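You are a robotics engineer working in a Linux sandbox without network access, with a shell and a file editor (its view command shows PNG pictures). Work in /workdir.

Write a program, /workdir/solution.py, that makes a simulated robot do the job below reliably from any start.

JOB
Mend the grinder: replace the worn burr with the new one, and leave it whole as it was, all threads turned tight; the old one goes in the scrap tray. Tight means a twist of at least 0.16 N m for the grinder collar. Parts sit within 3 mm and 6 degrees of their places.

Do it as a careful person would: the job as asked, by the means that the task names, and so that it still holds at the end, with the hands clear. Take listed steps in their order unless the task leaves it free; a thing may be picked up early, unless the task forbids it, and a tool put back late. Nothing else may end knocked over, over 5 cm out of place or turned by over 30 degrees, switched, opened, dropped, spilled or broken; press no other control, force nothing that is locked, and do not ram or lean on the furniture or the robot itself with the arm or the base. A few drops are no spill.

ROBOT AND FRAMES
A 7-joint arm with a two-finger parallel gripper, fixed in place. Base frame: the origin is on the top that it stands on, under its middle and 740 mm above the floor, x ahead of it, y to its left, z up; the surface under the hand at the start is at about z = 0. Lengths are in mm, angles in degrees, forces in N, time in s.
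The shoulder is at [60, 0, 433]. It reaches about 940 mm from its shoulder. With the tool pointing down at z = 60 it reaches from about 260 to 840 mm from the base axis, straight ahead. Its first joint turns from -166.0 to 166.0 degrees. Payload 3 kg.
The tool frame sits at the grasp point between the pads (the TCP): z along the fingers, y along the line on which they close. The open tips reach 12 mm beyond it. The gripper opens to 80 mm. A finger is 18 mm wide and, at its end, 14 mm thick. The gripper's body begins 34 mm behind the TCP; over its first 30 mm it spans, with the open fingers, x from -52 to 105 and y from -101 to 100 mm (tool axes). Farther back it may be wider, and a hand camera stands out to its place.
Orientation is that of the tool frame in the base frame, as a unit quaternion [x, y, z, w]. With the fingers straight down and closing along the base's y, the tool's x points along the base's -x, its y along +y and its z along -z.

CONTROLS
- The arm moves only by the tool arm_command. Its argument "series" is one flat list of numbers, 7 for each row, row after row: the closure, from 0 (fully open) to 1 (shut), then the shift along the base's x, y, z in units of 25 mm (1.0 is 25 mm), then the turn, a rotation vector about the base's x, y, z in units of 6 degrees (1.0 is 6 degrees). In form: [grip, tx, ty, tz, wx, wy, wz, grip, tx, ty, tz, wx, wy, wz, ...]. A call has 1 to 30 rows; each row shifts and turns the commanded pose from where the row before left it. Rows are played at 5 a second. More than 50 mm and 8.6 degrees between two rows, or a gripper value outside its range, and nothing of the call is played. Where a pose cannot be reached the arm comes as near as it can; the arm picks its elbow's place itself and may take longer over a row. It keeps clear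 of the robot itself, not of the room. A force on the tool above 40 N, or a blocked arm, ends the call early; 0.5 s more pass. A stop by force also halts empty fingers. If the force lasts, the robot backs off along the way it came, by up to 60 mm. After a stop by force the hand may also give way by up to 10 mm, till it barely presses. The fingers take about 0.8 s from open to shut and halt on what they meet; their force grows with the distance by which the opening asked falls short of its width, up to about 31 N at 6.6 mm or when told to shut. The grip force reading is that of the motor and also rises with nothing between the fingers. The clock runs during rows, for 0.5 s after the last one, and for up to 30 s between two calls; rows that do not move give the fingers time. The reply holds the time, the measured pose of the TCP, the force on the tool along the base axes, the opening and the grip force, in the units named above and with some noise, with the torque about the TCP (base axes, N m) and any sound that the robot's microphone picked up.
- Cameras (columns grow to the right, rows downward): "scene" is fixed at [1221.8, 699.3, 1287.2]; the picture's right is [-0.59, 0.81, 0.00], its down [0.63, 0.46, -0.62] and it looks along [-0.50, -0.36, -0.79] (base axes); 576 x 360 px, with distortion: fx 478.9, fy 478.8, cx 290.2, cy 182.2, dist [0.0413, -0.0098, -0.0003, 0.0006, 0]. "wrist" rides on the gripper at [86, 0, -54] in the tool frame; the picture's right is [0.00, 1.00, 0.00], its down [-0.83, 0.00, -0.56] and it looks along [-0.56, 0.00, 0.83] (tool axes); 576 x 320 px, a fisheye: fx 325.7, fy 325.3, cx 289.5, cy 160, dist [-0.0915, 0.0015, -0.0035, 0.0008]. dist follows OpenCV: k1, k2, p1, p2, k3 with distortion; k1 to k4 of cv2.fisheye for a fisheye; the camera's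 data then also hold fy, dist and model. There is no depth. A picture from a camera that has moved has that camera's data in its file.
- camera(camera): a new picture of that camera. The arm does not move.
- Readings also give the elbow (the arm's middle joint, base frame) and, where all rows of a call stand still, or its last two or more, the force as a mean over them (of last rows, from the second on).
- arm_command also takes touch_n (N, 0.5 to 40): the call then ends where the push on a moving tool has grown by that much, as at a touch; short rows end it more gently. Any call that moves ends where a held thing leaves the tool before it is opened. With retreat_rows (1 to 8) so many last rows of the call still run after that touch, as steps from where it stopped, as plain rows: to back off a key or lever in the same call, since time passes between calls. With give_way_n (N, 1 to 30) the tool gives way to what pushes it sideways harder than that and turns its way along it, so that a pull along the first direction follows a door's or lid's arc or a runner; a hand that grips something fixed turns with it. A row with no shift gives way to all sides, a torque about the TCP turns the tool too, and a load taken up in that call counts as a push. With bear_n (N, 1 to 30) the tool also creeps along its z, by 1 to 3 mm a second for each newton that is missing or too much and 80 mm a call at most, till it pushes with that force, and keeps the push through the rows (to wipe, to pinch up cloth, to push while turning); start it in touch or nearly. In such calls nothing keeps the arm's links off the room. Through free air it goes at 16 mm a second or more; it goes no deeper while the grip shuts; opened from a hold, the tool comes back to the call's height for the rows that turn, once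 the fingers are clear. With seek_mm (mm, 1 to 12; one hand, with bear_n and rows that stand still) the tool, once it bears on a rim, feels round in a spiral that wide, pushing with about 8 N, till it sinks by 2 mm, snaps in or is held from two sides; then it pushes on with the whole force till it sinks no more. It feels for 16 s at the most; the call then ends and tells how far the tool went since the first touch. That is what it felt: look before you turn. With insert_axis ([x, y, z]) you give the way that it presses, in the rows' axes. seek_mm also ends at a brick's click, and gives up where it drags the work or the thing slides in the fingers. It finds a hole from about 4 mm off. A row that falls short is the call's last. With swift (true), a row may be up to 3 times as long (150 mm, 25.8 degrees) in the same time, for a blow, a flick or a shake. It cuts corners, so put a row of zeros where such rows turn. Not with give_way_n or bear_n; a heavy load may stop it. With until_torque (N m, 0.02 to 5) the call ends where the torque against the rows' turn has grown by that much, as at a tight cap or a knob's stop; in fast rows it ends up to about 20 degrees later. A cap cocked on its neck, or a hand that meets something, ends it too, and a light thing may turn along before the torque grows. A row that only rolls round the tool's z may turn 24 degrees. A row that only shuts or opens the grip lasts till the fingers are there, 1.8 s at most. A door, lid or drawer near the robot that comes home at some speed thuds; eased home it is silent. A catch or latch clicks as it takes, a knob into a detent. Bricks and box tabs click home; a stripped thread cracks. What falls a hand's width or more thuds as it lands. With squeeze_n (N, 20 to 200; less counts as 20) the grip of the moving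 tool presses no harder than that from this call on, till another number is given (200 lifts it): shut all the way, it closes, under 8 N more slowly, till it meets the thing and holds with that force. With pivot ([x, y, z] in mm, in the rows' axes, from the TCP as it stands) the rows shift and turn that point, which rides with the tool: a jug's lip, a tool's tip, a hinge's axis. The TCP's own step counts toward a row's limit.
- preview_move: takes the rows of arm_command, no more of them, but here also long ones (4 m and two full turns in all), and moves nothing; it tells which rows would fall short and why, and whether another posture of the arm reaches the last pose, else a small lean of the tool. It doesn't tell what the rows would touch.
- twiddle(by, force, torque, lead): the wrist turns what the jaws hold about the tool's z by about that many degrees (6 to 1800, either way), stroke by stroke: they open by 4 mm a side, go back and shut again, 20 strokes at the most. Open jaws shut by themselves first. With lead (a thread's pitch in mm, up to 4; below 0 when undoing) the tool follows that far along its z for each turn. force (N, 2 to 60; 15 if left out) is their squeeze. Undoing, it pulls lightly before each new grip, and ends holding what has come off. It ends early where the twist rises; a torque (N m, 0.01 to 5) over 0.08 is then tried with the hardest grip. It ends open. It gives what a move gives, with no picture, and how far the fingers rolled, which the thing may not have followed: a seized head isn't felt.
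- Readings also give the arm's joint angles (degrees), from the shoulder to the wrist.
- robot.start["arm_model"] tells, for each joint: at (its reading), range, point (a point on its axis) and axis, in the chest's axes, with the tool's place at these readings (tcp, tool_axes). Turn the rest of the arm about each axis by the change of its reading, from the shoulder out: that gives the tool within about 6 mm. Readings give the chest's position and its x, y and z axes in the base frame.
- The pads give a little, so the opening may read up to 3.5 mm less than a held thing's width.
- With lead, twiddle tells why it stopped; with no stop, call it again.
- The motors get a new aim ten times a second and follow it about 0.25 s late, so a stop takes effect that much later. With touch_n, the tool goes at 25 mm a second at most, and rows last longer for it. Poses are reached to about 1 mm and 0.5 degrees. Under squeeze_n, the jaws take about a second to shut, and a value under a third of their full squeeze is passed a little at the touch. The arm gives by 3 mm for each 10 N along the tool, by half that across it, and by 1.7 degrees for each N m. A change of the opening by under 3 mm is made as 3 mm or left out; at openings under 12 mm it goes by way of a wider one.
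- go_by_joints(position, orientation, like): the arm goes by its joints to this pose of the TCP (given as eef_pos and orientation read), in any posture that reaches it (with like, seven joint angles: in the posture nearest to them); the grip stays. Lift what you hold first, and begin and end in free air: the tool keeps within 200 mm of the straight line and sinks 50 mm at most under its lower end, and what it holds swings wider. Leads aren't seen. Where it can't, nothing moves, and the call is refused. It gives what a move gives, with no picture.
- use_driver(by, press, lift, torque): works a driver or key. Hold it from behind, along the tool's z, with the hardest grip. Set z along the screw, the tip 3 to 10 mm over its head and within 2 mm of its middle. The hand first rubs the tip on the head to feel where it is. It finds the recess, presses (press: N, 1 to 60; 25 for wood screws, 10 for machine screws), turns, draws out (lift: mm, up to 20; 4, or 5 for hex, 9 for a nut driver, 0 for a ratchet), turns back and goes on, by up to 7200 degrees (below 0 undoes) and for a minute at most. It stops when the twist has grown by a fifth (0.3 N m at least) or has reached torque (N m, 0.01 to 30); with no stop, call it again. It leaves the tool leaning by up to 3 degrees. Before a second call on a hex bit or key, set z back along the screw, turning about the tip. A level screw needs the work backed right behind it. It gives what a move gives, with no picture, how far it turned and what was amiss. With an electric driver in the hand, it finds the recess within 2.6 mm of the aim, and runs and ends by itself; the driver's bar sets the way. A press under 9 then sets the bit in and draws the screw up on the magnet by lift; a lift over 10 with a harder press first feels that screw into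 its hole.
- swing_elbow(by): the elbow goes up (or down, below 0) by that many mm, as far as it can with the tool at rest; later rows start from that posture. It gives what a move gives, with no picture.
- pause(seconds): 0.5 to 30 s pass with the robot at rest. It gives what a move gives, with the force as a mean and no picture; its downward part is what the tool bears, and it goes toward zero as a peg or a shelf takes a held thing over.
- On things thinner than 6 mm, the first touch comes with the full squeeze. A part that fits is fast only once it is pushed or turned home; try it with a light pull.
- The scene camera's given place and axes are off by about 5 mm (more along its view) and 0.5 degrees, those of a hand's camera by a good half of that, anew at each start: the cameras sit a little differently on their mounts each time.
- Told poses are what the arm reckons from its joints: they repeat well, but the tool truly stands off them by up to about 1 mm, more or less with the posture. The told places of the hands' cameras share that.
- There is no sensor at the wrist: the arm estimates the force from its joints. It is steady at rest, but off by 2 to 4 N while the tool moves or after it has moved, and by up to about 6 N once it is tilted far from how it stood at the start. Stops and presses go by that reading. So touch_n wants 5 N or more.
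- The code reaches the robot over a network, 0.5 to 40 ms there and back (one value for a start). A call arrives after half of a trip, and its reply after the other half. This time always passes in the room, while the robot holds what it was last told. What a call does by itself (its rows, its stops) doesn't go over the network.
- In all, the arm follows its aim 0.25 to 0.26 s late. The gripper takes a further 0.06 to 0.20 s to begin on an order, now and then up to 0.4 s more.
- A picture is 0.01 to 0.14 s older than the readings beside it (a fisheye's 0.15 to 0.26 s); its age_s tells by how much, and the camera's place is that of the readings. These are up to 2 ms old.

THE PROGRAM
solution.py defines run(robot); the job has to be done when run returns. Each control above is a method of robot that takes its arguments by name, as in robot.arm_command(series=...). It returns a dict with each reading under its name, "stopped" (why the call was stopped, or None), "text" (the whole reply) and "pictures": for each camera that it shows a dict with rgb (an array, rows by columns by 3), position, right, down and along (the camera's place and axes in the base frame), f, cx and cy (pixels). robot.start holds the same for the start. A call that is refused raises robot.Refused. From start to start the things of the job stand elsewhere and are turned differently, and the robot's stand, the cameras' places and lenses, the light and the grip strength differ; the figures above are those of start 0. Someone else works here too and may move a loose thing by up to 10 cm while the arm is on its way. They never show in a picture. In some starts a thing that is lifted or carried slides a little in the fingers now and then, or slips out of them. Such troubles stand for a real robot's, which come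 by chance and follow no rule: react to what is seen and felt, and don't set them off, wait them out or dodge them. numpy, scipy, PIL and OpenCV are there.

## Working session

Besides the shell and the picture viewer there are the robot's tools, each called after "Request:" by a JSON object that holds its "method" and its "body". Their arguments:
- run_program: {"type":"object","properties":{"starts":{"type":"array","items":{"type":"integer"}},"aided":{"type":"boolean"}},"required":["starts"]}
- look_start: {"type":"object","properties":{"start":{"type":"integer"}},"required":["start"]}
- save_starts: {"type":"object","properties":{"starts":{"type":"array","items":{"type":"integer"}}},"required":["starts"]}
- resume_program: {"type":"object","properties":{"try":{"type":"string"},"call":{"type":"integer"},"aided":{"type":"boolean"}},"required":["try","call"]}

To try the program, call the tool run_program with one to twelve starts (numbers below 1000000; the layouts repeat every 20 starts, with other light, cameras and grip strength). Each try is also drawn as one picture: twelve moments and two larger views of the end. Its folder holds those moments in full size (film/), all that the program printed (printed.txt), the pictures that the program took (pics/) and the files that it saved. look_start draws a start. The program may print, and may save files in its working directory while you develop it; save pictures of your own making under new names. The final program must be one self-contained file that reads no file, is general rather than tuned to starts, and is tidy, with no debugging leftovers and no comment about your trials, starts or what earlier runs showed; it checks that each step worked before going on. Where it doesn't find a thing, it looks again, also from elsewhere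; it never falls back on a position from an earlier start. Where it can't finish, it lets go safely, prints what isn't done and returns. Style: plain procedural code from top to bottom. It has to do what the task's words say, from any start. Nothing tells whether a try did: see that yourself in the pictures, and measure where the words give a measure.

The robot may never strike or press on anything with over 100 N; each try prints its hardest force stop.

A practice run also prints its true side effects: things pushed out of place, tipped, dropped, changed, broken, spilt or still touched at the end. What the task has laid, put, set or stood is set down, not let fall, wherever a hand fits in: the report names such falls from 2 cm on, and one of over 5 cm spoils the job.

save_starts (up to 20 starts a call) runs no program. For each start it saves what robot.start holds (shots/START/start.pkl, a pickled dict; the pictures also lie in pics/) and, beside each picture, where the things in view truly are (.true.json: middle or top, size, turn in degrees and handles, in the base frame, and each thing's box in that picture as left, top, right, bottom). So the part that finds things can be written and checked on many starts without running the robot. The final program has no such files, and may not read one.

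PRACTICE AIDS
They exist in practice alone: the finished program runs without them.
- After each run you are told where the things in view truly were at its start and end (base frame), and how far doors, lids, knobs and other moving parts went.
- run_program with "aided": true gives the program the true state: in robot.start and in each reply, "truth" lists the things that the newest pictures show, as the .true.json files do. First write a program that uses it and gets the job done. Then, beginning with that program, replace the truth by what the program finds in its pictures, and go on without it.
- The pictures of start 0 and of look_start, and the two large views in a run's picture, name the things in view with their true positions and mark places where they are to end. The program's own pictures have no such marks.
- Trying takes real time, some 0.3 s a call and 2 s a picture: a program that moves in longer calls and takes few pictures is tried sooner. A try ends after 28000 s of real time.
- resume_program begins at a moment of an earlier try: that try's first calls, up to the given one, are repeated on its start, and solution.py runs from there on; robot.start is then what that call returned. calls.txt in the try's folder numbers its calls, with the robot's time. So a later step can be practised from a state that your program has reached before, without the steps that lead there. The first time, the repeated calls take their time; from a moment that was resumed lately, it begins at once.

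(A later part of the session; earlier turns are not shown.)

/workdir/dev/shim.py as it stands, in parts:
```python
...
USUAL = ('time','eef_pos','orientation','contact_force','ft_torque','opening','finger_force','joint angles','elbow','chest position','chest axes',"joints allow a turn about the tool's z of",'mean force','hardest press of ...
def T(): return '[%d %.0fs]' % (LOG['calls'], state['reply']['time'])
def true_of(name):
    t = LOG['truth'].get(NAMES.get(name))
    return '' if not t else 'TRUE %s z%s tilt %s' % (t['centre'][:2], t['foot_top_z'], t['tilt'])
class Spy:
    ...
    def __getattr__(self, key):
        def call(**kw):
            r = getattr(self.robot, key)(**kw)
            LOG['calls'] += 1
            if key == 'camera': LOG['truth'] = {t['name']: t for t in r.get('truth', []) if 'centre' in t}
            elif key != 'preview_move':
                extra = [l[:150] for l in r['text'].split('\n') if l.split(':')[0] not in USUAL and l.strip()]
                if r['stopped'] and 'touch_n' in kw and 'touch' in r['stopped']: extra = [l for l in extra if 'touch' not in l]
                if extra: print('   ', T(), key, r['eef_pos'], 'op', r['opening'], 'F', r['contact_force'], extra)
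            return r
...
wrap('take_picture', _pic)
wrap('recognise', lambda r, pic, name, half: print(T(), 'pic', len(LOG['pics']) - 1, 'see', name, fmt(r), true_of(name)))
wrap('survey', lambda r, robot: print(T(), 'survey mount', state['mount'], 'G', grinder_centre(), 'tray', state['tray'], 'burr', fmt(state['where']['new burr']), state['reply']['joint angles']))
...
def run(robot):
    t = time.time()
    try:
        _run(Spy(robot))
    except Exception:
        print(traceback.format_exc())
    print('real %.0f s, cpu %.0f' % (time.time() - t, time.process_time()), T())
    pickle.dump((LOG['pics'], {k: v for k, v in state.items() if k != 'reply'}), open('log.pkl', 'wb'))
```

View /workdir/runs/020_start8/film.png

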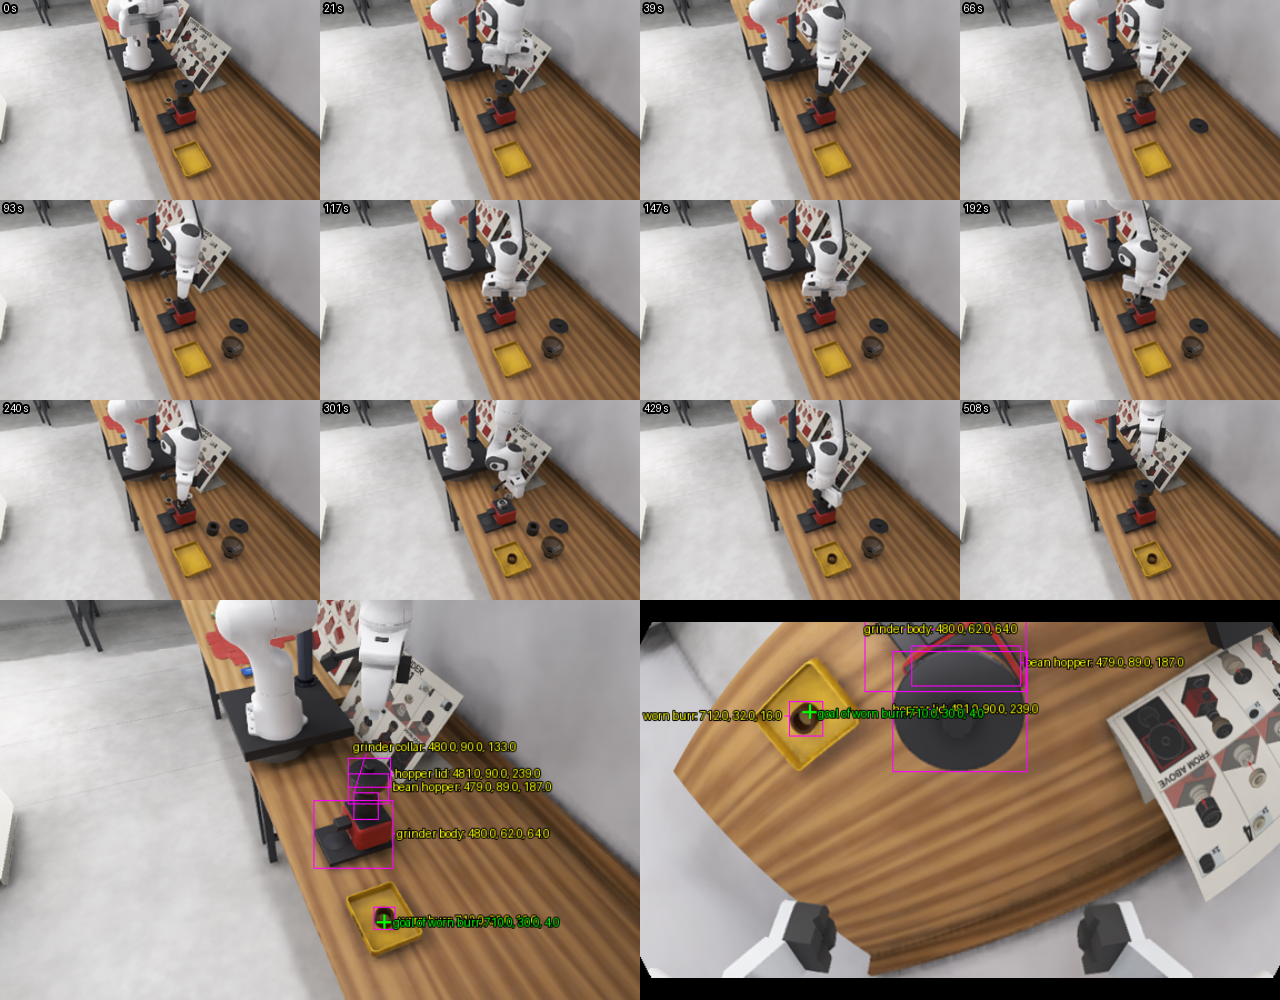

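```bash
cd /workdir/dev && python - <<'EOF'
s=open('shim.py').read()
s=s.replace("def T():","""import builtins
LINES = []
def log(*a): LINES.append(' '.join(str(x) for x in a))
def print(*a): builtins.print(T(), *a); log(T(), '!!!', *a)
def T():""")
body=s[s.index("def true_of"):]
new=body.replace("print(T(),","log(T(),").replace("print('   ', T()","log('   ', T()")
new=new.replace("if r['stopped'] and 'touch_n' in kw and 'touch' in r['stopped']: extra = [l for l in extra if 'touch' not in l]","extra = [l for l in extra if 'changed by as much as was asked' not in l]")
new=new.replace("    pickle.dump(","    open('log.txt', 'w').write('\\n'.join(LINES) + '\\n')\n    pickle.dump(").replace("time.process_time()), T())","time.process_time()))")
open('shim.py','w').write(s.replace(body,new))
EOF
cat main.py shim.py > ../solution.py && cd .. && python -c "import solution"
```

```text
(no output)
```

Request:
{"method": "run_program", "body": {"starts": [0,38,15,10,3,14], "aided": true}}

```text
start 0: the program ran to its end; ended at 141 s after 71 calls; force stops 0; side effects: none; picture: runs/021_start0/film.png
truly, at the start (base frame, mm): new burr middle [598.0, 260.0, 12.0], turned 89.0 degrees; bean hopper middle [470.0, 160.0, 187.0], turned -180.0 degrees; hopper lid middle [470.0, 160.0, 239.0], turned -180.0 degrees; grinder collar middle [470.0, 160.0, 133.0], turned -180.0 degrees; scrap tray top [240.0, 220.0, 4.0], turned -180.0 degrees; grinder body middle [470.0, 188.0, 64.0], turned -180.0 degrees; scrap tray middle [240.0, 220.0, 14.0], turned -180.0 degrees
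truly, at the end (base frame, mm): new burr middle [598.0, 260.0, 12.0], turned 89.0 degrees; pressure ring middle [470.0, 160.0, 132.0], turned -180.0 degrees; bean hopper middle [626.0, 96.0, 35.0], turned 116.0 degrees; hopper lid middle [360.0, -171.0, 15.0], turned 174.0 degrees; grinder collar middle [470.0, 160.0, 133.0], turned -176.0 degrees; scrap tray top [240.0, 220.0, 4.0], turned -180.0 degrees
[31 54s] the hand did not get through; trying again
[49 84s] the hopper slipped out of the fingers; trying again
[70 138s] Giving up: the hopper was not found. Not done: put the hopper aside, unscrew the collar, put the ring aside, scrap the worn burr, put in the new burr, put back the ring, put back the collar, tighten the collar, put back the hopper, put back the lid
[71 141s] real 111 s, cpu 17

start 38: the program ran to its end; ended at 581 s after 281 calls; force stops 0; side effects: none; picture: runs/021_start38/film.png
truly, at the start (base frame, mm): new burr middle [287.0, 137.0, 12.0], turned -27.0 degrees; bean hopper middle [480.0, 90.0, 187.0], turned 0.0 degrees; hopper lid middle [480.0, 90.0, 239.0], turned 0.0 degrees; grinder collar middle [480.0, 90.0, 133.0], turned 0.0 degrees; scrap tray top [710.0, 30.0, 4.0], turned 0.0 degrees
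truly, at the end (base frame, mm): bean hopper middle [480.0, 90.0, 187.0], turned 0.0 degrees; hopper lid middle [480.0, 90.0, 239.0], turned 0.0 degrees; grinder collar middle [480.0, 90.0, 133.0], turned -44.0 degrees; worn burr middle [712.0, 31.0, 16.0], turned 6.0 degrees; scrap tray top [710.0, 30.0, 4.0], turned 0.0 degrees; grinder body middle [479.0, 62.0, 64.0], turned -1.0 degrees
[98 205s] the collar slipped out of the fingers; trying again
[160 301s] the fingers did not close on the new burr; trying again
[280 579s] The grinder is mended.
[281 580s] real 511 s, cpu 24

start 15: the program ran to its end; ended at 567 s after 600 calls; force stops 1, the hardest at 41 N; side effects: none; picture: runs/021_start15/film.png
truly, at the start (base frame, mm): new burr middle [160.0, -173.0, 12.0], turned 43.0 degrees; bean hopper middle [403.0, -276.0, 187.0], turned -45.0 degrees; hopper lid middle [403.0, -276.0, 239.0], turned -45.0 degrees; grinder collar middle [403.0, -276.0, 133.0], turned -45.0 degrees; scrap tray top [523.0, -481.0, 4.0], turned -45.0 degrees; leaflet middle [343.0, 120.0, 133.0], turned -55.0 degrees; grinder body middle [384.0, -295.0, 64.0], turned -45.0 degrees
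truly, at the end (base frame, mm): bean hopper middle [403.0, -276.0, 187.0], turned -29.0 degrees; hopper lid middle [403.0, -276.0, 239.0], turned -46.0 degrees; grinder collar middle [403.0, -276.0, 133.0], turned -85.0 degrees; worn burr middle [526.0, -481.0, 16.0], turned -37.0 degrees; scrap tray top [523.0, -481.0, 4.0], turned -45.0 degrees; grinder body middle [384.0, -295.0, 64.0], turned -45.0 degrees
[46 89s] the hand did not get through; trying again
[225 288s] the place of the new burr is out of reach; trying again
[291 296s] the place of the new burr is out of reach; trying again
[357 300s] the place of the new burr is out of reach; trying again
[423 305s] the place of the new burr is out of reach; trying again
[509 353s] the new burr does not sit right; trying again
[599 566s] The grinder is mended.
[600 567s] real 569 s, cpu 22

start 10: the program ran to its end; ended at 434 s after 242 calls; force stops 2, the hardest at 96 N; side effects: none; picture: runs/021_start10/film.png
truly, at the start (base frame, mm): new burr middle [279.0, -32.0, 12.0], turned -158.0 degrees; bean hopper middle [430.0, 90.0, 187.0], turned 0.0 degrees; hopper lid middle [430.0, 90.0, 239.0], turned 0.0 degrees; grinder collar middle [430.0, 90.0, 133.0], turned 0.0 degrees; scrap tray top [660.0, 30.0, 4.0], turned 0.0 degrees; grinder body middle [430.0, 63.0, 64.0], turned 0.0 degrees
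truly, at the end (base frame, mm): new burr middle [430.0, 89.0, 117.0], turned -148.0 degrees; pressure ring middle [580.0, -80.0, 8.0], turned -7.0 degrees; bean hopper middle [759.0, 159.0, 44.0], turned 16.0 degrees; hopper lid middle [621.0, 320.0, 15.0], turned 1.0 degrees; grinder collar middle [581.0, 200.0, 24.0], turned -14.0 degrees; worn burr middle [663.0, 33.0, 16.0], turned 11.0 degrees; scrap tray top [660.0, 30.0, 4.0], turned 0.0 degrees; scrap tray middle [660.0, 30.0, 14.0], turned 0.0 degrees; grinder body middle [430.0, 62.0, 64.0], turned 0.0 degrees
[46 85s] the hand did not get through; trying again
[158 295s] the fingers did not close on the new burr; trying again
[190 343s] the fingers did not close on the ring; trying again
[200 360s] the fingers did not close on the ring; trying again
[210 379s] the fingers did not close on the ring; trying again
[220 397s] the fingers did not close on the ring; trying again
[230 414s] the fingers did not close on the ring; trying again
[240 432s] the fingers did not close on the ring; trying again
[241 434s] Giving up: the fingers did not close on the ring. Not done: put back the ring, put back the collar, tighten the collar, put back the hopper, put back the lid
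[242 434s] real 348 s, cpu 18

start 3: the program ran to its end; ended at 594 s after 362 calls; force stops 0; side effects: none; picture: runs/021_start3/film.png
truly, at the start (base frame, mm): new burr middle [321.0, 740.0, 12.0], turned 119.0 degrees; bean hopper middle [219.0, 445.0, 187.0], turned -135.0 degrees; hopper lid middle [219.0, 445.0, 239.0], turned -135.0 degrees; grinder collar middle [219.0, 445.0, 133.0], turned -135.0 degrees; scrap tray top [14.0, 325.0, 4.0], turned -135.0 degrees; grinder body middle [200.0, 465.0, 64.0], turned -135.0 degrees
truly, at the end (base frame, mm): bean hopper middle [219.0, 445.0, 187.0], turned -133.0 degrees; hopper lid middle [219.0, 445.0, 239.0], turned -136.0 degrees; grinder collar middle [219.0, 445.0, 133.0], turned -175.0 degrees; worn burr middle [15.0, 323.0, 16.0], turned -127.0 degrees; scrap tray top [14.0, 325.0, 4.0], turned -135.0 degrees; grinder body middle [200.0, 465.0, 64.0], turned -135.0 degrees
[136 264s] the worn burr is not in the tray; trying again
[155 291s] the worn burr is not in the tray; trying again
[174 319s] the worn burr is not in the tray; trying again
[361 592s] The grinder is mended.
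[362 594s] real 548 s, cpu 25

start 14: the program ran to its end; ended at 581 s after 278 calls; force stops 0; side effects: none; picture: runs/021_start14/film.png
truly, at the start (base frame, mm): new burr middle [536.0, 279.0, 12.0], turned -58.0 degrees; bean hopper middle [420.0, 210.0, 187.0], turned -180.0 degrees; hopper lid middle [420.0, 210.0, 239.0], turned -180.0 degrees; grinder collar middle [420.0, 210.0, 133.0], turned -180.0 degrees; scrap tray top [190.0, 270.0, 4.0], turned -180.0 degrees; grinder body middle [420.0, 238.0, 64.0], turned -180.0 degrees
truly, at the end (base frame, mm): bean hopper middle [420.0, 211.0, 187.0], turned -130.0 degrees; hopper lid middle [421.0, 211.0, 239.0], turned 108.0 degrees; grinder collar middle [420.0, 210.0, 133.0], turned 139.0 degrees; worn burr middle [185.0, 268.0, 16.0], turned -160.0 degrees; scrap tray top [190.0, 270.0, 4.0], turned -180.0 degrees; grinder body middle [420.0, 238.0, 64.0], turned 180.0 degrees
[169 321s] the ring slipped out of the fingers; trying again
[236 511s] the hopper slipped out of the fingers; trying again
[277 579s] The grinder is mended.
[278 581s] real 508 s, cpu 21
```

```bash
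cd /workdir && cut -c1-260 runs/021_start0/log.txt; echo; cut -c1-260 runs/021_start10/log.txt | sed -n 1,200p
```

```text
[21 32s] survey mount [ 1.1 -0.9 -4.2  0.4 -0.5  0.1] G [469.8 160.1   0. ] tray [239.8 219.1   4. ] burr [597.1 260.2   0. ] lean [0. 0.] m 0.94 [57.5, -3.0, -36.6, 148.7, -2.9, 33.6, -42.9]
[23 36s] pic 11 see lid [469.9 160.1 224. ] lean [0. 0.] m 0.89 TRUE [470.0, 160.0] z[224.0, 253.0] tilt 0
[26 43s] grip lid [469.9 160.1 249.   66.3   0.    0. ] err [-0.1 -0.3  0.3 -0.   0.4 -0.2] op 21.0 j [ 56.   1. -35. 149.   1.  30. -45.]
    [29 45s] arm_command [404.6, -4.9, 73.6] op 21.0 F [0.1, -3.8, -0.5] ['the forearm leant on something, up to 25 N', 'stopped in row 17: the arm was blocked (forearm on something outside); the commanded pose is now the measured one']
[29 49s]    stop {'rest': 2} [ 4.8  5.3 10.3 -1.1 -0.3  0.1]
    [30 49s] arm_command [403.7, -4.7, 133.3] op 21.0 F [0.9, -1.8, -3.1] ['the forearm leant on something, up to 10 N']
    [31 50s] arm_command [402.0, -9.9, 71.8] op 21.0 F [0.0, -1.4, -2.2] ['the forearm leant on something, up to 55 N', 'stopped in row 5: the arm was blocked (forearm on something outside); the commanded pose is now the measured one']
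[31 54s]    stop {'rest': 2, 'touch_n': 12} [ 2.2  0.3  8.5 -0.1 -0.1  0.1]
[31 54s] !!! the hand did not get through; trying again
    [32 54s] arm_command [401.9, -10.0, 101.4] op 21.0 F [1.0, -0.8, -2.0] ['the forearm leant on something, up to 6 N']
[34 58s] pic 12 held lid [-1.1  0.1 25.3] [ 0.4 -0.2] change [-0.6 -0.  -0. ] at [ 359.8 -169.5   38.4] TRUE [360.0, -170.0] z[38.0, 68.0] tilt 0
[36 63s]    down False [-0.4  0.1 -0.1] F [-0.1, -2.8, -2.0] yaw 60
[40 68s] pic 13 see lid [ 359.  -170.3    0. ] lean [0. 0.] m 0.85 TRUE [360.0, -171.0] z[0.0, 29.0] tilt 0
[42 72s] pic 14 see hopper [471.2 161.2 143. ] lean [0. 0.] m 0.78 TRUE [471.0, 161.0] z[143.0, 231.0] tilt 0
[45 78s] grip hopper [430.2 179.2 224.   66.3   0.    0. ] err [ 0.4  0.2  0.3 -0.3 -0.   0.3] op 2.4 j [ 61.   2. -35. 154.   3.  25. -42.]
    [49 81s] arm_command [664.3, 200.5, 156.1] op 0.0 F [1.0, -1.3, -1.2] ['heard: thud', 'stopped in row 12: the held thing left the tool; the commanded pose is now the measured one']
[49 84s] !!! the hopper slipped out of the fingers; trying again
[52 88s] pic 15 see hopper None TRUE [626.0, 96.0] z[-41.0, 110.0] tilt 68
[54 94s] pic 16 see hopper None TRUE [626.0, 96.0] z[-41.0, 110.0] tilt 68
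[56 98s] pic 17 see hopper None TRUE [626.0, 96.0] z[-41.0, 110.0] tilt 68
[58 102s] pic 18 see hopper None TRUE [626.0, 96.0] z[-41.0, 110.0] tilt 68
[61 111s] pic 19 see hopper None TRUE [626.0, 96.0] z[-41.0, 110.0] tilt 68
[63 117s] pic 20 see hopper None TRUE [626.0, 96.0] z[-41.0, 110.0] tilt 68
[65 122s] pic 21 see hopper None TRUE [626.0, 96.0] z[-41.0, 110.0] tilt 68
[67 129s] pic 22 see hopper None TRUE [626.0, 96.0] z[-41.0, 110.0] tilt 68
[70 138s] pic 23 see hopper None TRUE [626.0, 96.0] z[-41.0, 110.0] tilt 68
[70 138s] !!! Giving up: the hopper was not found. Not done: put the hopper aside, unscrew the collar, put the ring aside, scrap the worn burr, put in the new burr, put back the ring, put back the collar, tighten the collar, put back the hopper, put back the l
[71 141s] !!! real 111 s, cpu 17

[21 35s] survey mount [ 2.6  3.5  1.9 -0.   0.  -0.2] G [429.7  90.    0. ] tray [658.7  31.    4. ] burr [278.5 -33.3   0. ] lean [0. 0.] m 0.92 [49.5, -14.5, -38.8, 159.0, -16.9, 33.3, -32.9]
[23 40s] pic 11 see lid [429.9  89.8 224. ] lean [0. 0.] m 0.85 TRUE [430.0, 90.0] z[224.0, 253.0] tilt 0
[26 46s] grip lid [429.9  89.8 249.   58.7   0.    0. ] err [ 0.3 -0.2 -0.1 -0.   0.2 -0.3] op 20.9 j [ 52. -10. -41. 159. -14.  28. -35.]
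[30 54s] pic 12 held lid [-0.3  0.1 24.9] [ 0.2 -0.3] change [-0.2 -0.5  0. ] at [619.8 320.   38.1] TRUE [620.0, 320.0] z[39.0, 68.0] tilt 0
[32 60s]    down False [ 0.9  0.3 -0.6] F [0.7, -0.7, 0.7] yaw 60
[36 64s] pic 13 see lid [620.4 319.8   0. ] lean [0. 0.] m 0.86 TRUE [621.0, 320.0] z[0.0, 29.0] tilt 0
[38 69s] pic 14 see hopper [430.6  90.2 143. ] lean [0. 0.] m 0.83 TRUE [430.0, 90.0] z[143.0, 231.0] tilt 0
[41 75s] grip hopper [392.4 113.5 224.   58.7   0.    0. ] err [ 0.3 -0.1  0.4 -0.   0.1  0.1] op 1.4 j [ 58.  -9. -43. 165. -16.  23. -29.]
    [44 78s] arm_command [490.0, 497.6, 119.7] op 1.4 F [-0.5, 0.5, -1.9] ['stopped in row 21: the force on the tool passed its limit at 96 N (the readings are from after the stop); the commanded pose is now the measured one']
[44 82s]    stop {'rest': 2} [ 0.6 -5.8  0.3  0.7  0.1 -0.3]
    [46 84s] arm_command [489.9, 498.9, 165.6] op 1.4 F [0.0, 0.8, -0.9] ['stopped in row 3: the force on the tool passed its limit at 40 N (the readings are from after the stop); the commanded pose is now the measured one']
[46 85s]    stop {'rest': 2, 'touch_n': 12} [ 0.5 -4.5 46.2  0.4 -0.1  0.8]
[46 85s] !!! the hand did not get through; trying again
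[49 91s] pic 15 held hopper [ -1.2 -45.2  81.4] [0.1 0.1] change [-1.1 -0.7 -0. ] at [760.9 160.3  37.8] TRUE [760.0, 160.0] z[37.0, 127.0] tilt 1
[51 97s]    down False [ 0.5  0.8 -1. ] F [-0.2, 0.9, 1.4] yaw 73
[55 102s] pic 16 see hopper [759.  159.2   0. ] lean [0. 0.] m 0.84 TRUE [759.0, 159.0] z[0.0, 88.0] tilt 0
[57 106s] pic 17 see collar [429.7  89.8 109. ] lean [0. 0.] m 0.92 TRUE [430.0, 90.0] z[109.0, 156.0] tilt 0
[60 112s] grip collar [429.7  89.8 148.   58.7   0.    0. ] err [0.  0.4 0.  0.1 0.1 0.2] op 56.9 j [ 31.  14. -13. 157.  18.  10. -59.]
[91 193s]    stop {'step': 1.5, 'touch_n': 8} [  0.   0. -10.   0.   0.   0.]
[101 215s] pic 18 held collar [ 0.6 -0.2 39. ] [0.1 0.2] change [0.3 0.1 0. ] at [580.  199.9  38.8] TRUE [581.0, 200.0] z[39.0, 86.0] tilt 0
[103 220s]    down False [ 0.1 -0.6 -0.4] F [0.2, 0.2, 0.1] yaw 81
[107 224s] pic 19 see collar [580.1 199.6   0. ] lean [0. 0.] m 0.81 TRUE [581.0, 200.0] z[0.0, 47.0] tilt 0
[109 228s] pic 20 see ring [429.7  89.8 124. ] lean [0. 0.] m 0.93 TRUE [430.0, 90.0] z[124.0, 140.0] tilt 0
[112 234s] grip ring [429.7  89.8 139.   58.7   0.    0. ] err [-0.1  0.2  0.3 -0.1  0.   0. ] op 44.6 j [ 28.  16. -10. 157.  19.   8. -59.]
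[116 241s] pic 21 held ring [ 0.1  0.  15.3] [-0. -0.] change [-0.   0.1 -0. ] at [579.8 -79.5  38. ] TRUE [580.0, -80.0] z[38.0, 54.0] tilt 0
[118 247s]    down False [ 0.4  0.  -0.1] F [-0.7, 0.8, 0.7] yaw 51
[122 251s] pic 22 see ring [579.4 -79.8   0. ] lean [0. 0.] m 0.91 TRUE [580.0, -80.0] z[0.0, 16.0] tilt 0
[124 255s] pic 23 see worn burr [429.7  89.9 105. ] lean [0. 0.] m 0.85 TRUE [430.0, 90.0] z[105.0, 129.0] tilt 0
[127 261s] grip worn burr [429.7  89.9 133.5  58.7   0.    0. ] err [-0.   0.3  0.   0.2 -0.2  0.3] op 41.4 j [ 26.  17.  -8. 157.  21.   7. -61.]
[131 267s] tray (array([661.7,  32. ,   4. ]), 1.0949996385120488)
[133 270s] pic 25 held worn burr [ 0.8 -0.5 28.5] [-0.2  0.3] change [ 0.5 -0.1 -0. ] at [660.7  31.4  42.1] TRUE [662.0, 32.0] z[41.0, 66.0] tilt 0
[135 275s]    down False [0.5 0.2 0.6] F [-0.4, 1.1, 0.9] yaw 63
[139 279s] pic 26 see worn burr [662.5  32.6   4. ] lean [0. 0.] m 0.88 TRUE [663.0, 33.0] z[4.0, 28.0] tilt 0
[142 283s] pic 28 see seat [429.2  89.  105. ] lean [0. 0.] m 0.85 
[145 286s] pic 29 see new burr [278.8 -31.8   0. ] lean [0. 0.] m 0.75 TRUE [279.0, -32.0] z[0.0, 24.0] tilt 0
[158 295s] !!! the fingers did not close on the new burr; trying again
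[161 300s] pic 30 see seat [429.4  89.6 105. ] lean [0. 0.] m 0.85 
[164 304s] pic 31 see new burr [340.1 -62.9   0. ] lean [0. 0.] m 0.76 TRUE [340.0, -63.0] z[0.0, 24.0] tilt 0
[167 306s] pic 32 see new burr [339.5 -62.4   0. ] lean [0. 0.] m 0.77 TRUE [340.0, -63.0] z[0.0, 24.0] tilt 0
[171 312s] grip new burr [339.5 -62.4  28.5  47.4   0.    0. ] err [ 0.2 -0.   0.1 -0.  -0.  -0.3] op 41.4 j [   9.   40.   -6.  143.  129.    5. -172.]
[175 318s] pic 33 held new burr [-0.2  0.  28.6] [-0.  -0.3] change [-0.3 -0.2  0. ] at [430.1  89.2 143.1] TRUE [430.0, 88.0] z[143.0, 167.0] tilt 0
[177 324s]    down False [ 0.4  0.7 -0.1] F [-0.6, 0.7, 0.8] yaw 59
[181 328s] pic 34 see new burr [429.8  89.9 105. ] lean [0. 0.] m 0.78 TRUE [430.0, 89.0] z[105.0, 129.0] tilt 0
[183 330s] pic 35 see new burr [429.7  89.5 105. ] lean [0. 0.] m 0.79 TRUE [430.0, 89.0] z[105.0, 129.0] tilt 0
    [184 330s] arm_command [490.1, 41.5, 159.8] op 79.9 F [-0.8, 0.1, 0.8] ['out of reach, approached as far as the arm can: row 5 (row 5: joint 6, 7 at its end (1 is at the shoulder); short by 9.0 mm and 1.0 degrees)']
[185 332s] pic 36 see ring [579.8 -79.5   0. ] lean [0. 0.] m 0.95 TRUE [580.0, -80.0] z[0.0, 16.0] tilt 0
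    [186 332s] arm_command [502.4, 27.1, 152.7] op 65.9 F [-0.9, 1.2, -0.2] ['out of reach, approached as far as the arm can: row 3 (row 3: joint 6, 7 at its end (1 is at the shoulder); short by 23.0 mm and 1.0 degrees)']
    [187 333s] arm_command [533.2, -17.7, 106.2] op 65.9 F [0.2, 0.3, 0.1] ['out of reach, approached as far as the arm can: row 19 (row 19: joint 6, 7 at its end (1 is at the shoulder); short by 5.0 mm and 1.0 degrees)']
    [188 338s] arm_command [547.5, -39.4, 82.7] op 65.9 F [-0.4, 0.8, 0.5] ['out of reach, approached as far as the arm can: row 10 (row 10: joint 6, 7 at its end (1 is at the shoulder); short by 5.0 mm and 1.0 degrees)']
[190 343s] !!! the fingers did not close on the ring; trying again
    [191 343s] arm_command [546.1, -39.2, 104.2] op 66.2 F [-1.2, 0.9, 0.0] ['out of reach, approached as far as the arm can: row 4 (row 4: joint 6, 7 at its end (1 is at the shoulder); short by 9.0 mm and 1.0 degrees)']
[193 348s] pic 37 see new burr [429.7  89.5 105. ] lean [0. 0.] m 0.78 TRUE [430.0, 89.0] z[105.0, 129.0] tilt 0
    [194 348s] arm_command [479.3, 50.8, 169.4] op 79.9 F [-0.3, 0.7, -0.4] ['out of reach, approached as far as the arm can: row 5 (row 5: joint 6, 7 at its end (1 is at the shoulder); short by 23.0 mm and 1.0 degrees)']
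[195 350s] pic 38 see ring [580.4 -80.3   0. ] lean [0. 0.] m 0.94 TRUE [580.0, -80.0] z[0.0, 16.0] tilt 0
    [196 350s] arm_command [499.0, 30.9, 155.5] op 65.9 F [-0.1, 1.2, 0.4] ['out of reach, approached as far as the arm can: row 3 (row 3: joint 6, 7 at its end (1 is at the shoulder); short by 19.0 mm and 1.0 degrees)']
    [197 351s] arm_command [529.7, -11.6, 111.8] op 65.9 F [-0.4, 0.0, -0.4] ['out of reach, approached as far as the arm can: row 18 (row 18: joint 6, 7 at its end (1 is at the shoulder); short by 5.0 mm and 1.0 degrees)']
    [198 355s] arm_command [544.6, -33.1, 88.0] op 65.9 F [0.8, 1.0, 0.9] ['out of reach, approached as far as the arm can: row 10 (row 10: joint 6, 7 at its end (1 is at the shoulder); short by 5.0 mm and 1.0 degrees)']
[200 360s] !!! the fingers did not close on the ring; trying again
    [201 360s] arm_command [543.3, -33.4, 102.1] op 65.9 F [-0.1, 0.6, -0.3] ['out of reach, approached as far as the arm can: row 3 (row 3: joint 6, 7 at its end (1 is at the shoulder); short by 8.0 mm and 1.0 degrees)']
[203 365s] pic 39 see new burr [429.6  89.6 105. ] lean [0. 0.] m 0.78 TRUE [430.0, 89.0] z[105.0, 129.0] tilt 0
    [204 365s] arm_command [496.0, 35.9, 156.7] op 79.6 F [0.0, 0.3, -0.3] ['out of reach, approached as far as the arm can: row 6 (row 6: joint 6, 7 at its end (1 is at the shoulder); short by 26.0 mm and 1.0 degrees)']
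[205 367s] pic 40 see ring [579.6 -79.7   0. ] lean [0. 0.] m 0.94 TRUE [580.0, -80.0] z[0.0, 16.0] tilt 0
    [206 367s] arm_command [503.6, 26.6, 152.6] op 65.9 F [-0.7, 1.1, 0.0] ['out of reach, approached as far as the arm can: row 2 (row 2: joint 6, 7 at its end (1 is at the shoulder); short by 11.0 mm and 1.0 degrees)']
    [207 369s] arm_command [537.6, -22.9, 101.1] op 65.9 F [-0.3, 1.4, 0.7] ['out of reach, approached as far as the arm can: row 21 (row 21: joint 6, 7 at its end (1 is at the shoulder); short by 5.0 mm and 1.0 degrees)']
    [208 373s] arm_command [551.5, -45.1, 77.5] op 65.9 F [-0.1, 0.2, 0.1] ['out of reach, approached as far as the arm can: row 10 (row 10: joint 6, 7 at its end (1 is at the shoulder); short by 5.0 mm and 1.0 degrees)']
[210 379s] !!! the fingers did not close on the ring; trying again
    [211 379s] arm_command [550.1, -44.7, 98.9] op 66.2 F [-0.4, 0.1, -0.8] ['out of reach, approached as far as the arm can: row 4 (row 4: joint 6, 7 at its end (1 is at the shoulder); short by 9.0 mm and 1.0 degrees)']
[213 384s] pic 41 see new burr [429.7  89.6 105. ] lean [0. 0.] m 0.75 TRUE [430.0, 89.0] z[105.0, 129.0] tilt 0
    [214 384s] arm_command [494.5, 36.1, 156.0] op 79.9 F [0.3, 0.3, 0.6] ['out of reach, approached as far as the arm can: row 6 (row 6: joint 6, 7 at its end (1 is at the shoulder); short by 26.0 mm and 1.0 degrees)']
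[215 386s] pic 42 see ring [579.8 -79.6   0. ] lean [0. 0.] m 0.93 TRUE [580.0, -80.0] z[0.0, 16.0] tilt 0
    [216 386s] arm_command [502.5, 27.0, 152.1] op 65.9 F [-0.1, 0.2, 1.2] ['out of reach, approached as far as the arm can: row 2 (row 2: joint 6, 7 at its end (1 is at the shoulder); short by 11.0 mm and 1.0 degrees)']
    [217 387s] arm_command [532.6, -18.0, 107.7] op 65.9 F [-0.4, 1.2, 0.6] ['out of reach, approached as far as the arm can: row 19 (row 19: joint 6, 7 at its end (1 is at the shoulder); short by 5.0 mm and 1.0 degrees)']
    [218 392s] arm_command [546.6, -40.1, 85.6] op 65.9 F [-0.9, 1.4, 0.7] ['out of reach, approached as far as the arm can: row 10 (row 10: joint 6, 7 at its end (1 is at the shoulder); short by 5.0 mm and 1.0 degrees)']
[220 397s] !!! the fingers did not close on the ring; trying again
    [221 397s] arm_command [545.4, -39.1, 99.5] op 66.2 F [0.2, 0.5, 0.1] ['out of reach, approached as far as the arm can: row 3 (row 3: joint 6, 7 at its end (1 is at the shoulder); short by 8.0 mm and 1.0 degrees)']
[223 401s] pic 43 see new burr [429.6  89.5 105. ] lean [0. 0.] m 0.78 TRUE [430.0, 89.0] z[105.0, 129.0] tilt 0
    [224 401s] arm_command [490.0, 40.1, 160.5] op 79.9 F [0.2, 1.0, -0.6] ['out of reach, approached as far as the arm can: row 5 (row 5: joint 6, 7 at its end (1 is at the shoulder); short by 9.0 mm and 1.0 degrees)']
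[225 403s] pic 44 see ring [579.1 -80.1   0. ] lean [0. 0.] m 0.94 TRUE [580.0, -80.0] z[0.0, 16.0] tilt 0
    [226 403s] arm_command [505.2, 24.3, 150.3] op 65.9 F [1.0, 0.3, 1.7] ['out of reach, approached as far as the arm can: row 3 (row 3: joint 6, 7 at its end (1 is at the shoulder); short by 27.0 mm and 1.0 degrees)']
    [227 405s] arm_command [533.3, -18.2, 106.2] op 65.9 F [-0.3, 0.8, 0.5] ['out of reach, approached as far as the arm can: row 18 (row 18: joint 6, 7 at its end (1 is at the shoulder); short by 5.0 mm and 1.0 degrees)']
    [228 409s] arm_command [547.6, -39.8, 82.5] op 65.9 F [-0.4, 1.3, 0.4] ['out of reach, approached as far as the arm can: row 10 (row 10: joint 6, 7 at its end (1 is at the shoulder); short by 5.0 mm and 1.0 degrees)']
[230 414s] !!! the fingers did not close on the ring; trying again
    [231 414s] arm_command [545.8, -39.6, 104.0] op 65.9 F [-0.2, 1.6, -0.3] ['out of reach, approached as far as the arm can: row 4 (row 4: joint 6, 7 at its end (1 is at the shoulder); short by 9.0 mm and 1.0 degrees)']
[233 419s] pic 45 see new burr [429.7  89.8 105. ] lean [0. 0.] m 0.77 TRUE [430.0, 89.0] z[105.0, 129.0] tilt 0
    [234 419s] arm_command [495.0, 35.4, 156.2] op 79.9 F [0.2, 1.3, 0.4] ['out of reach, approached as far as the arm can: row 6 (row 6: joint 6, 7 at its end (1 is at the shoulder); short by 26.0 mm and 1.0 degrees)']
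[235 421s] pic 46 see ring [579.8 -79.7   0. ] lean [0. 0.] m 0.92 TRUE [580.0, -80.0] z[0.0, 16.0] tilt 0
    [236 421s] arm_command [502.7, 26.0, 152.2] op 65.9 F [0.4, 1.7, 0.2] ['out of reach, approached as far as the arm can: row 2 (row 2: joint 6, 7 at its end (1 is at the shoulder); short by 11.0 mm and 1.0 degrees)']
    [237 422s] arm_command [533.3, -18.7, 105.8] op 65.9 F [-0.6, 0.4, 0.1] ['out of reach, approached as far as the arm can: row 19 (row 19: joint 6, 7 at its end (1 is at the shoulder); short by 5.0 mm and 1.0 degrees)']
    [238 427s] arm_command [547.0, -40.8, 82.3] op 65.9 F [-0.1, 1.3, 1.1] ['out of reach, approached as far as the arm can: row 10 (row 10: joint 6, 7 at its end (1 is at the shoulder); short by 5.0 mm and 1.0 degrees)']
[240 432s] !!! the fingers did not close on the ring; trying again
    [241 432s] arm_command [545.2, -40.1, 103.3] op 65.5 F [-0.3, 0.5, 0.1] ['out of reach, approached as far as the arm can: row 4 (row 4: joint 6, 7 at its end (1 is at the shoulder); short by 9.0 mm and 1.0 degrees)']
[241 434s] !!! Giving up: the fingers did not close on the ring. Not done: put back the ring, put back the collar, tighten the collar, put back the hopper, put back the lid
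    [242 434s] arm_command [542.9, -39.6, 119.1] op 65.5 F [0.1, 0.2, -0.5] ['out of reach, approached as far as the arm can: row 1 (row 1: joint 6, 7 at its end (1 is at the shoulder); short by 9.0 mm and 1.0 degrees)']
[242 434s] !!! real 348 s, cpu 18
```

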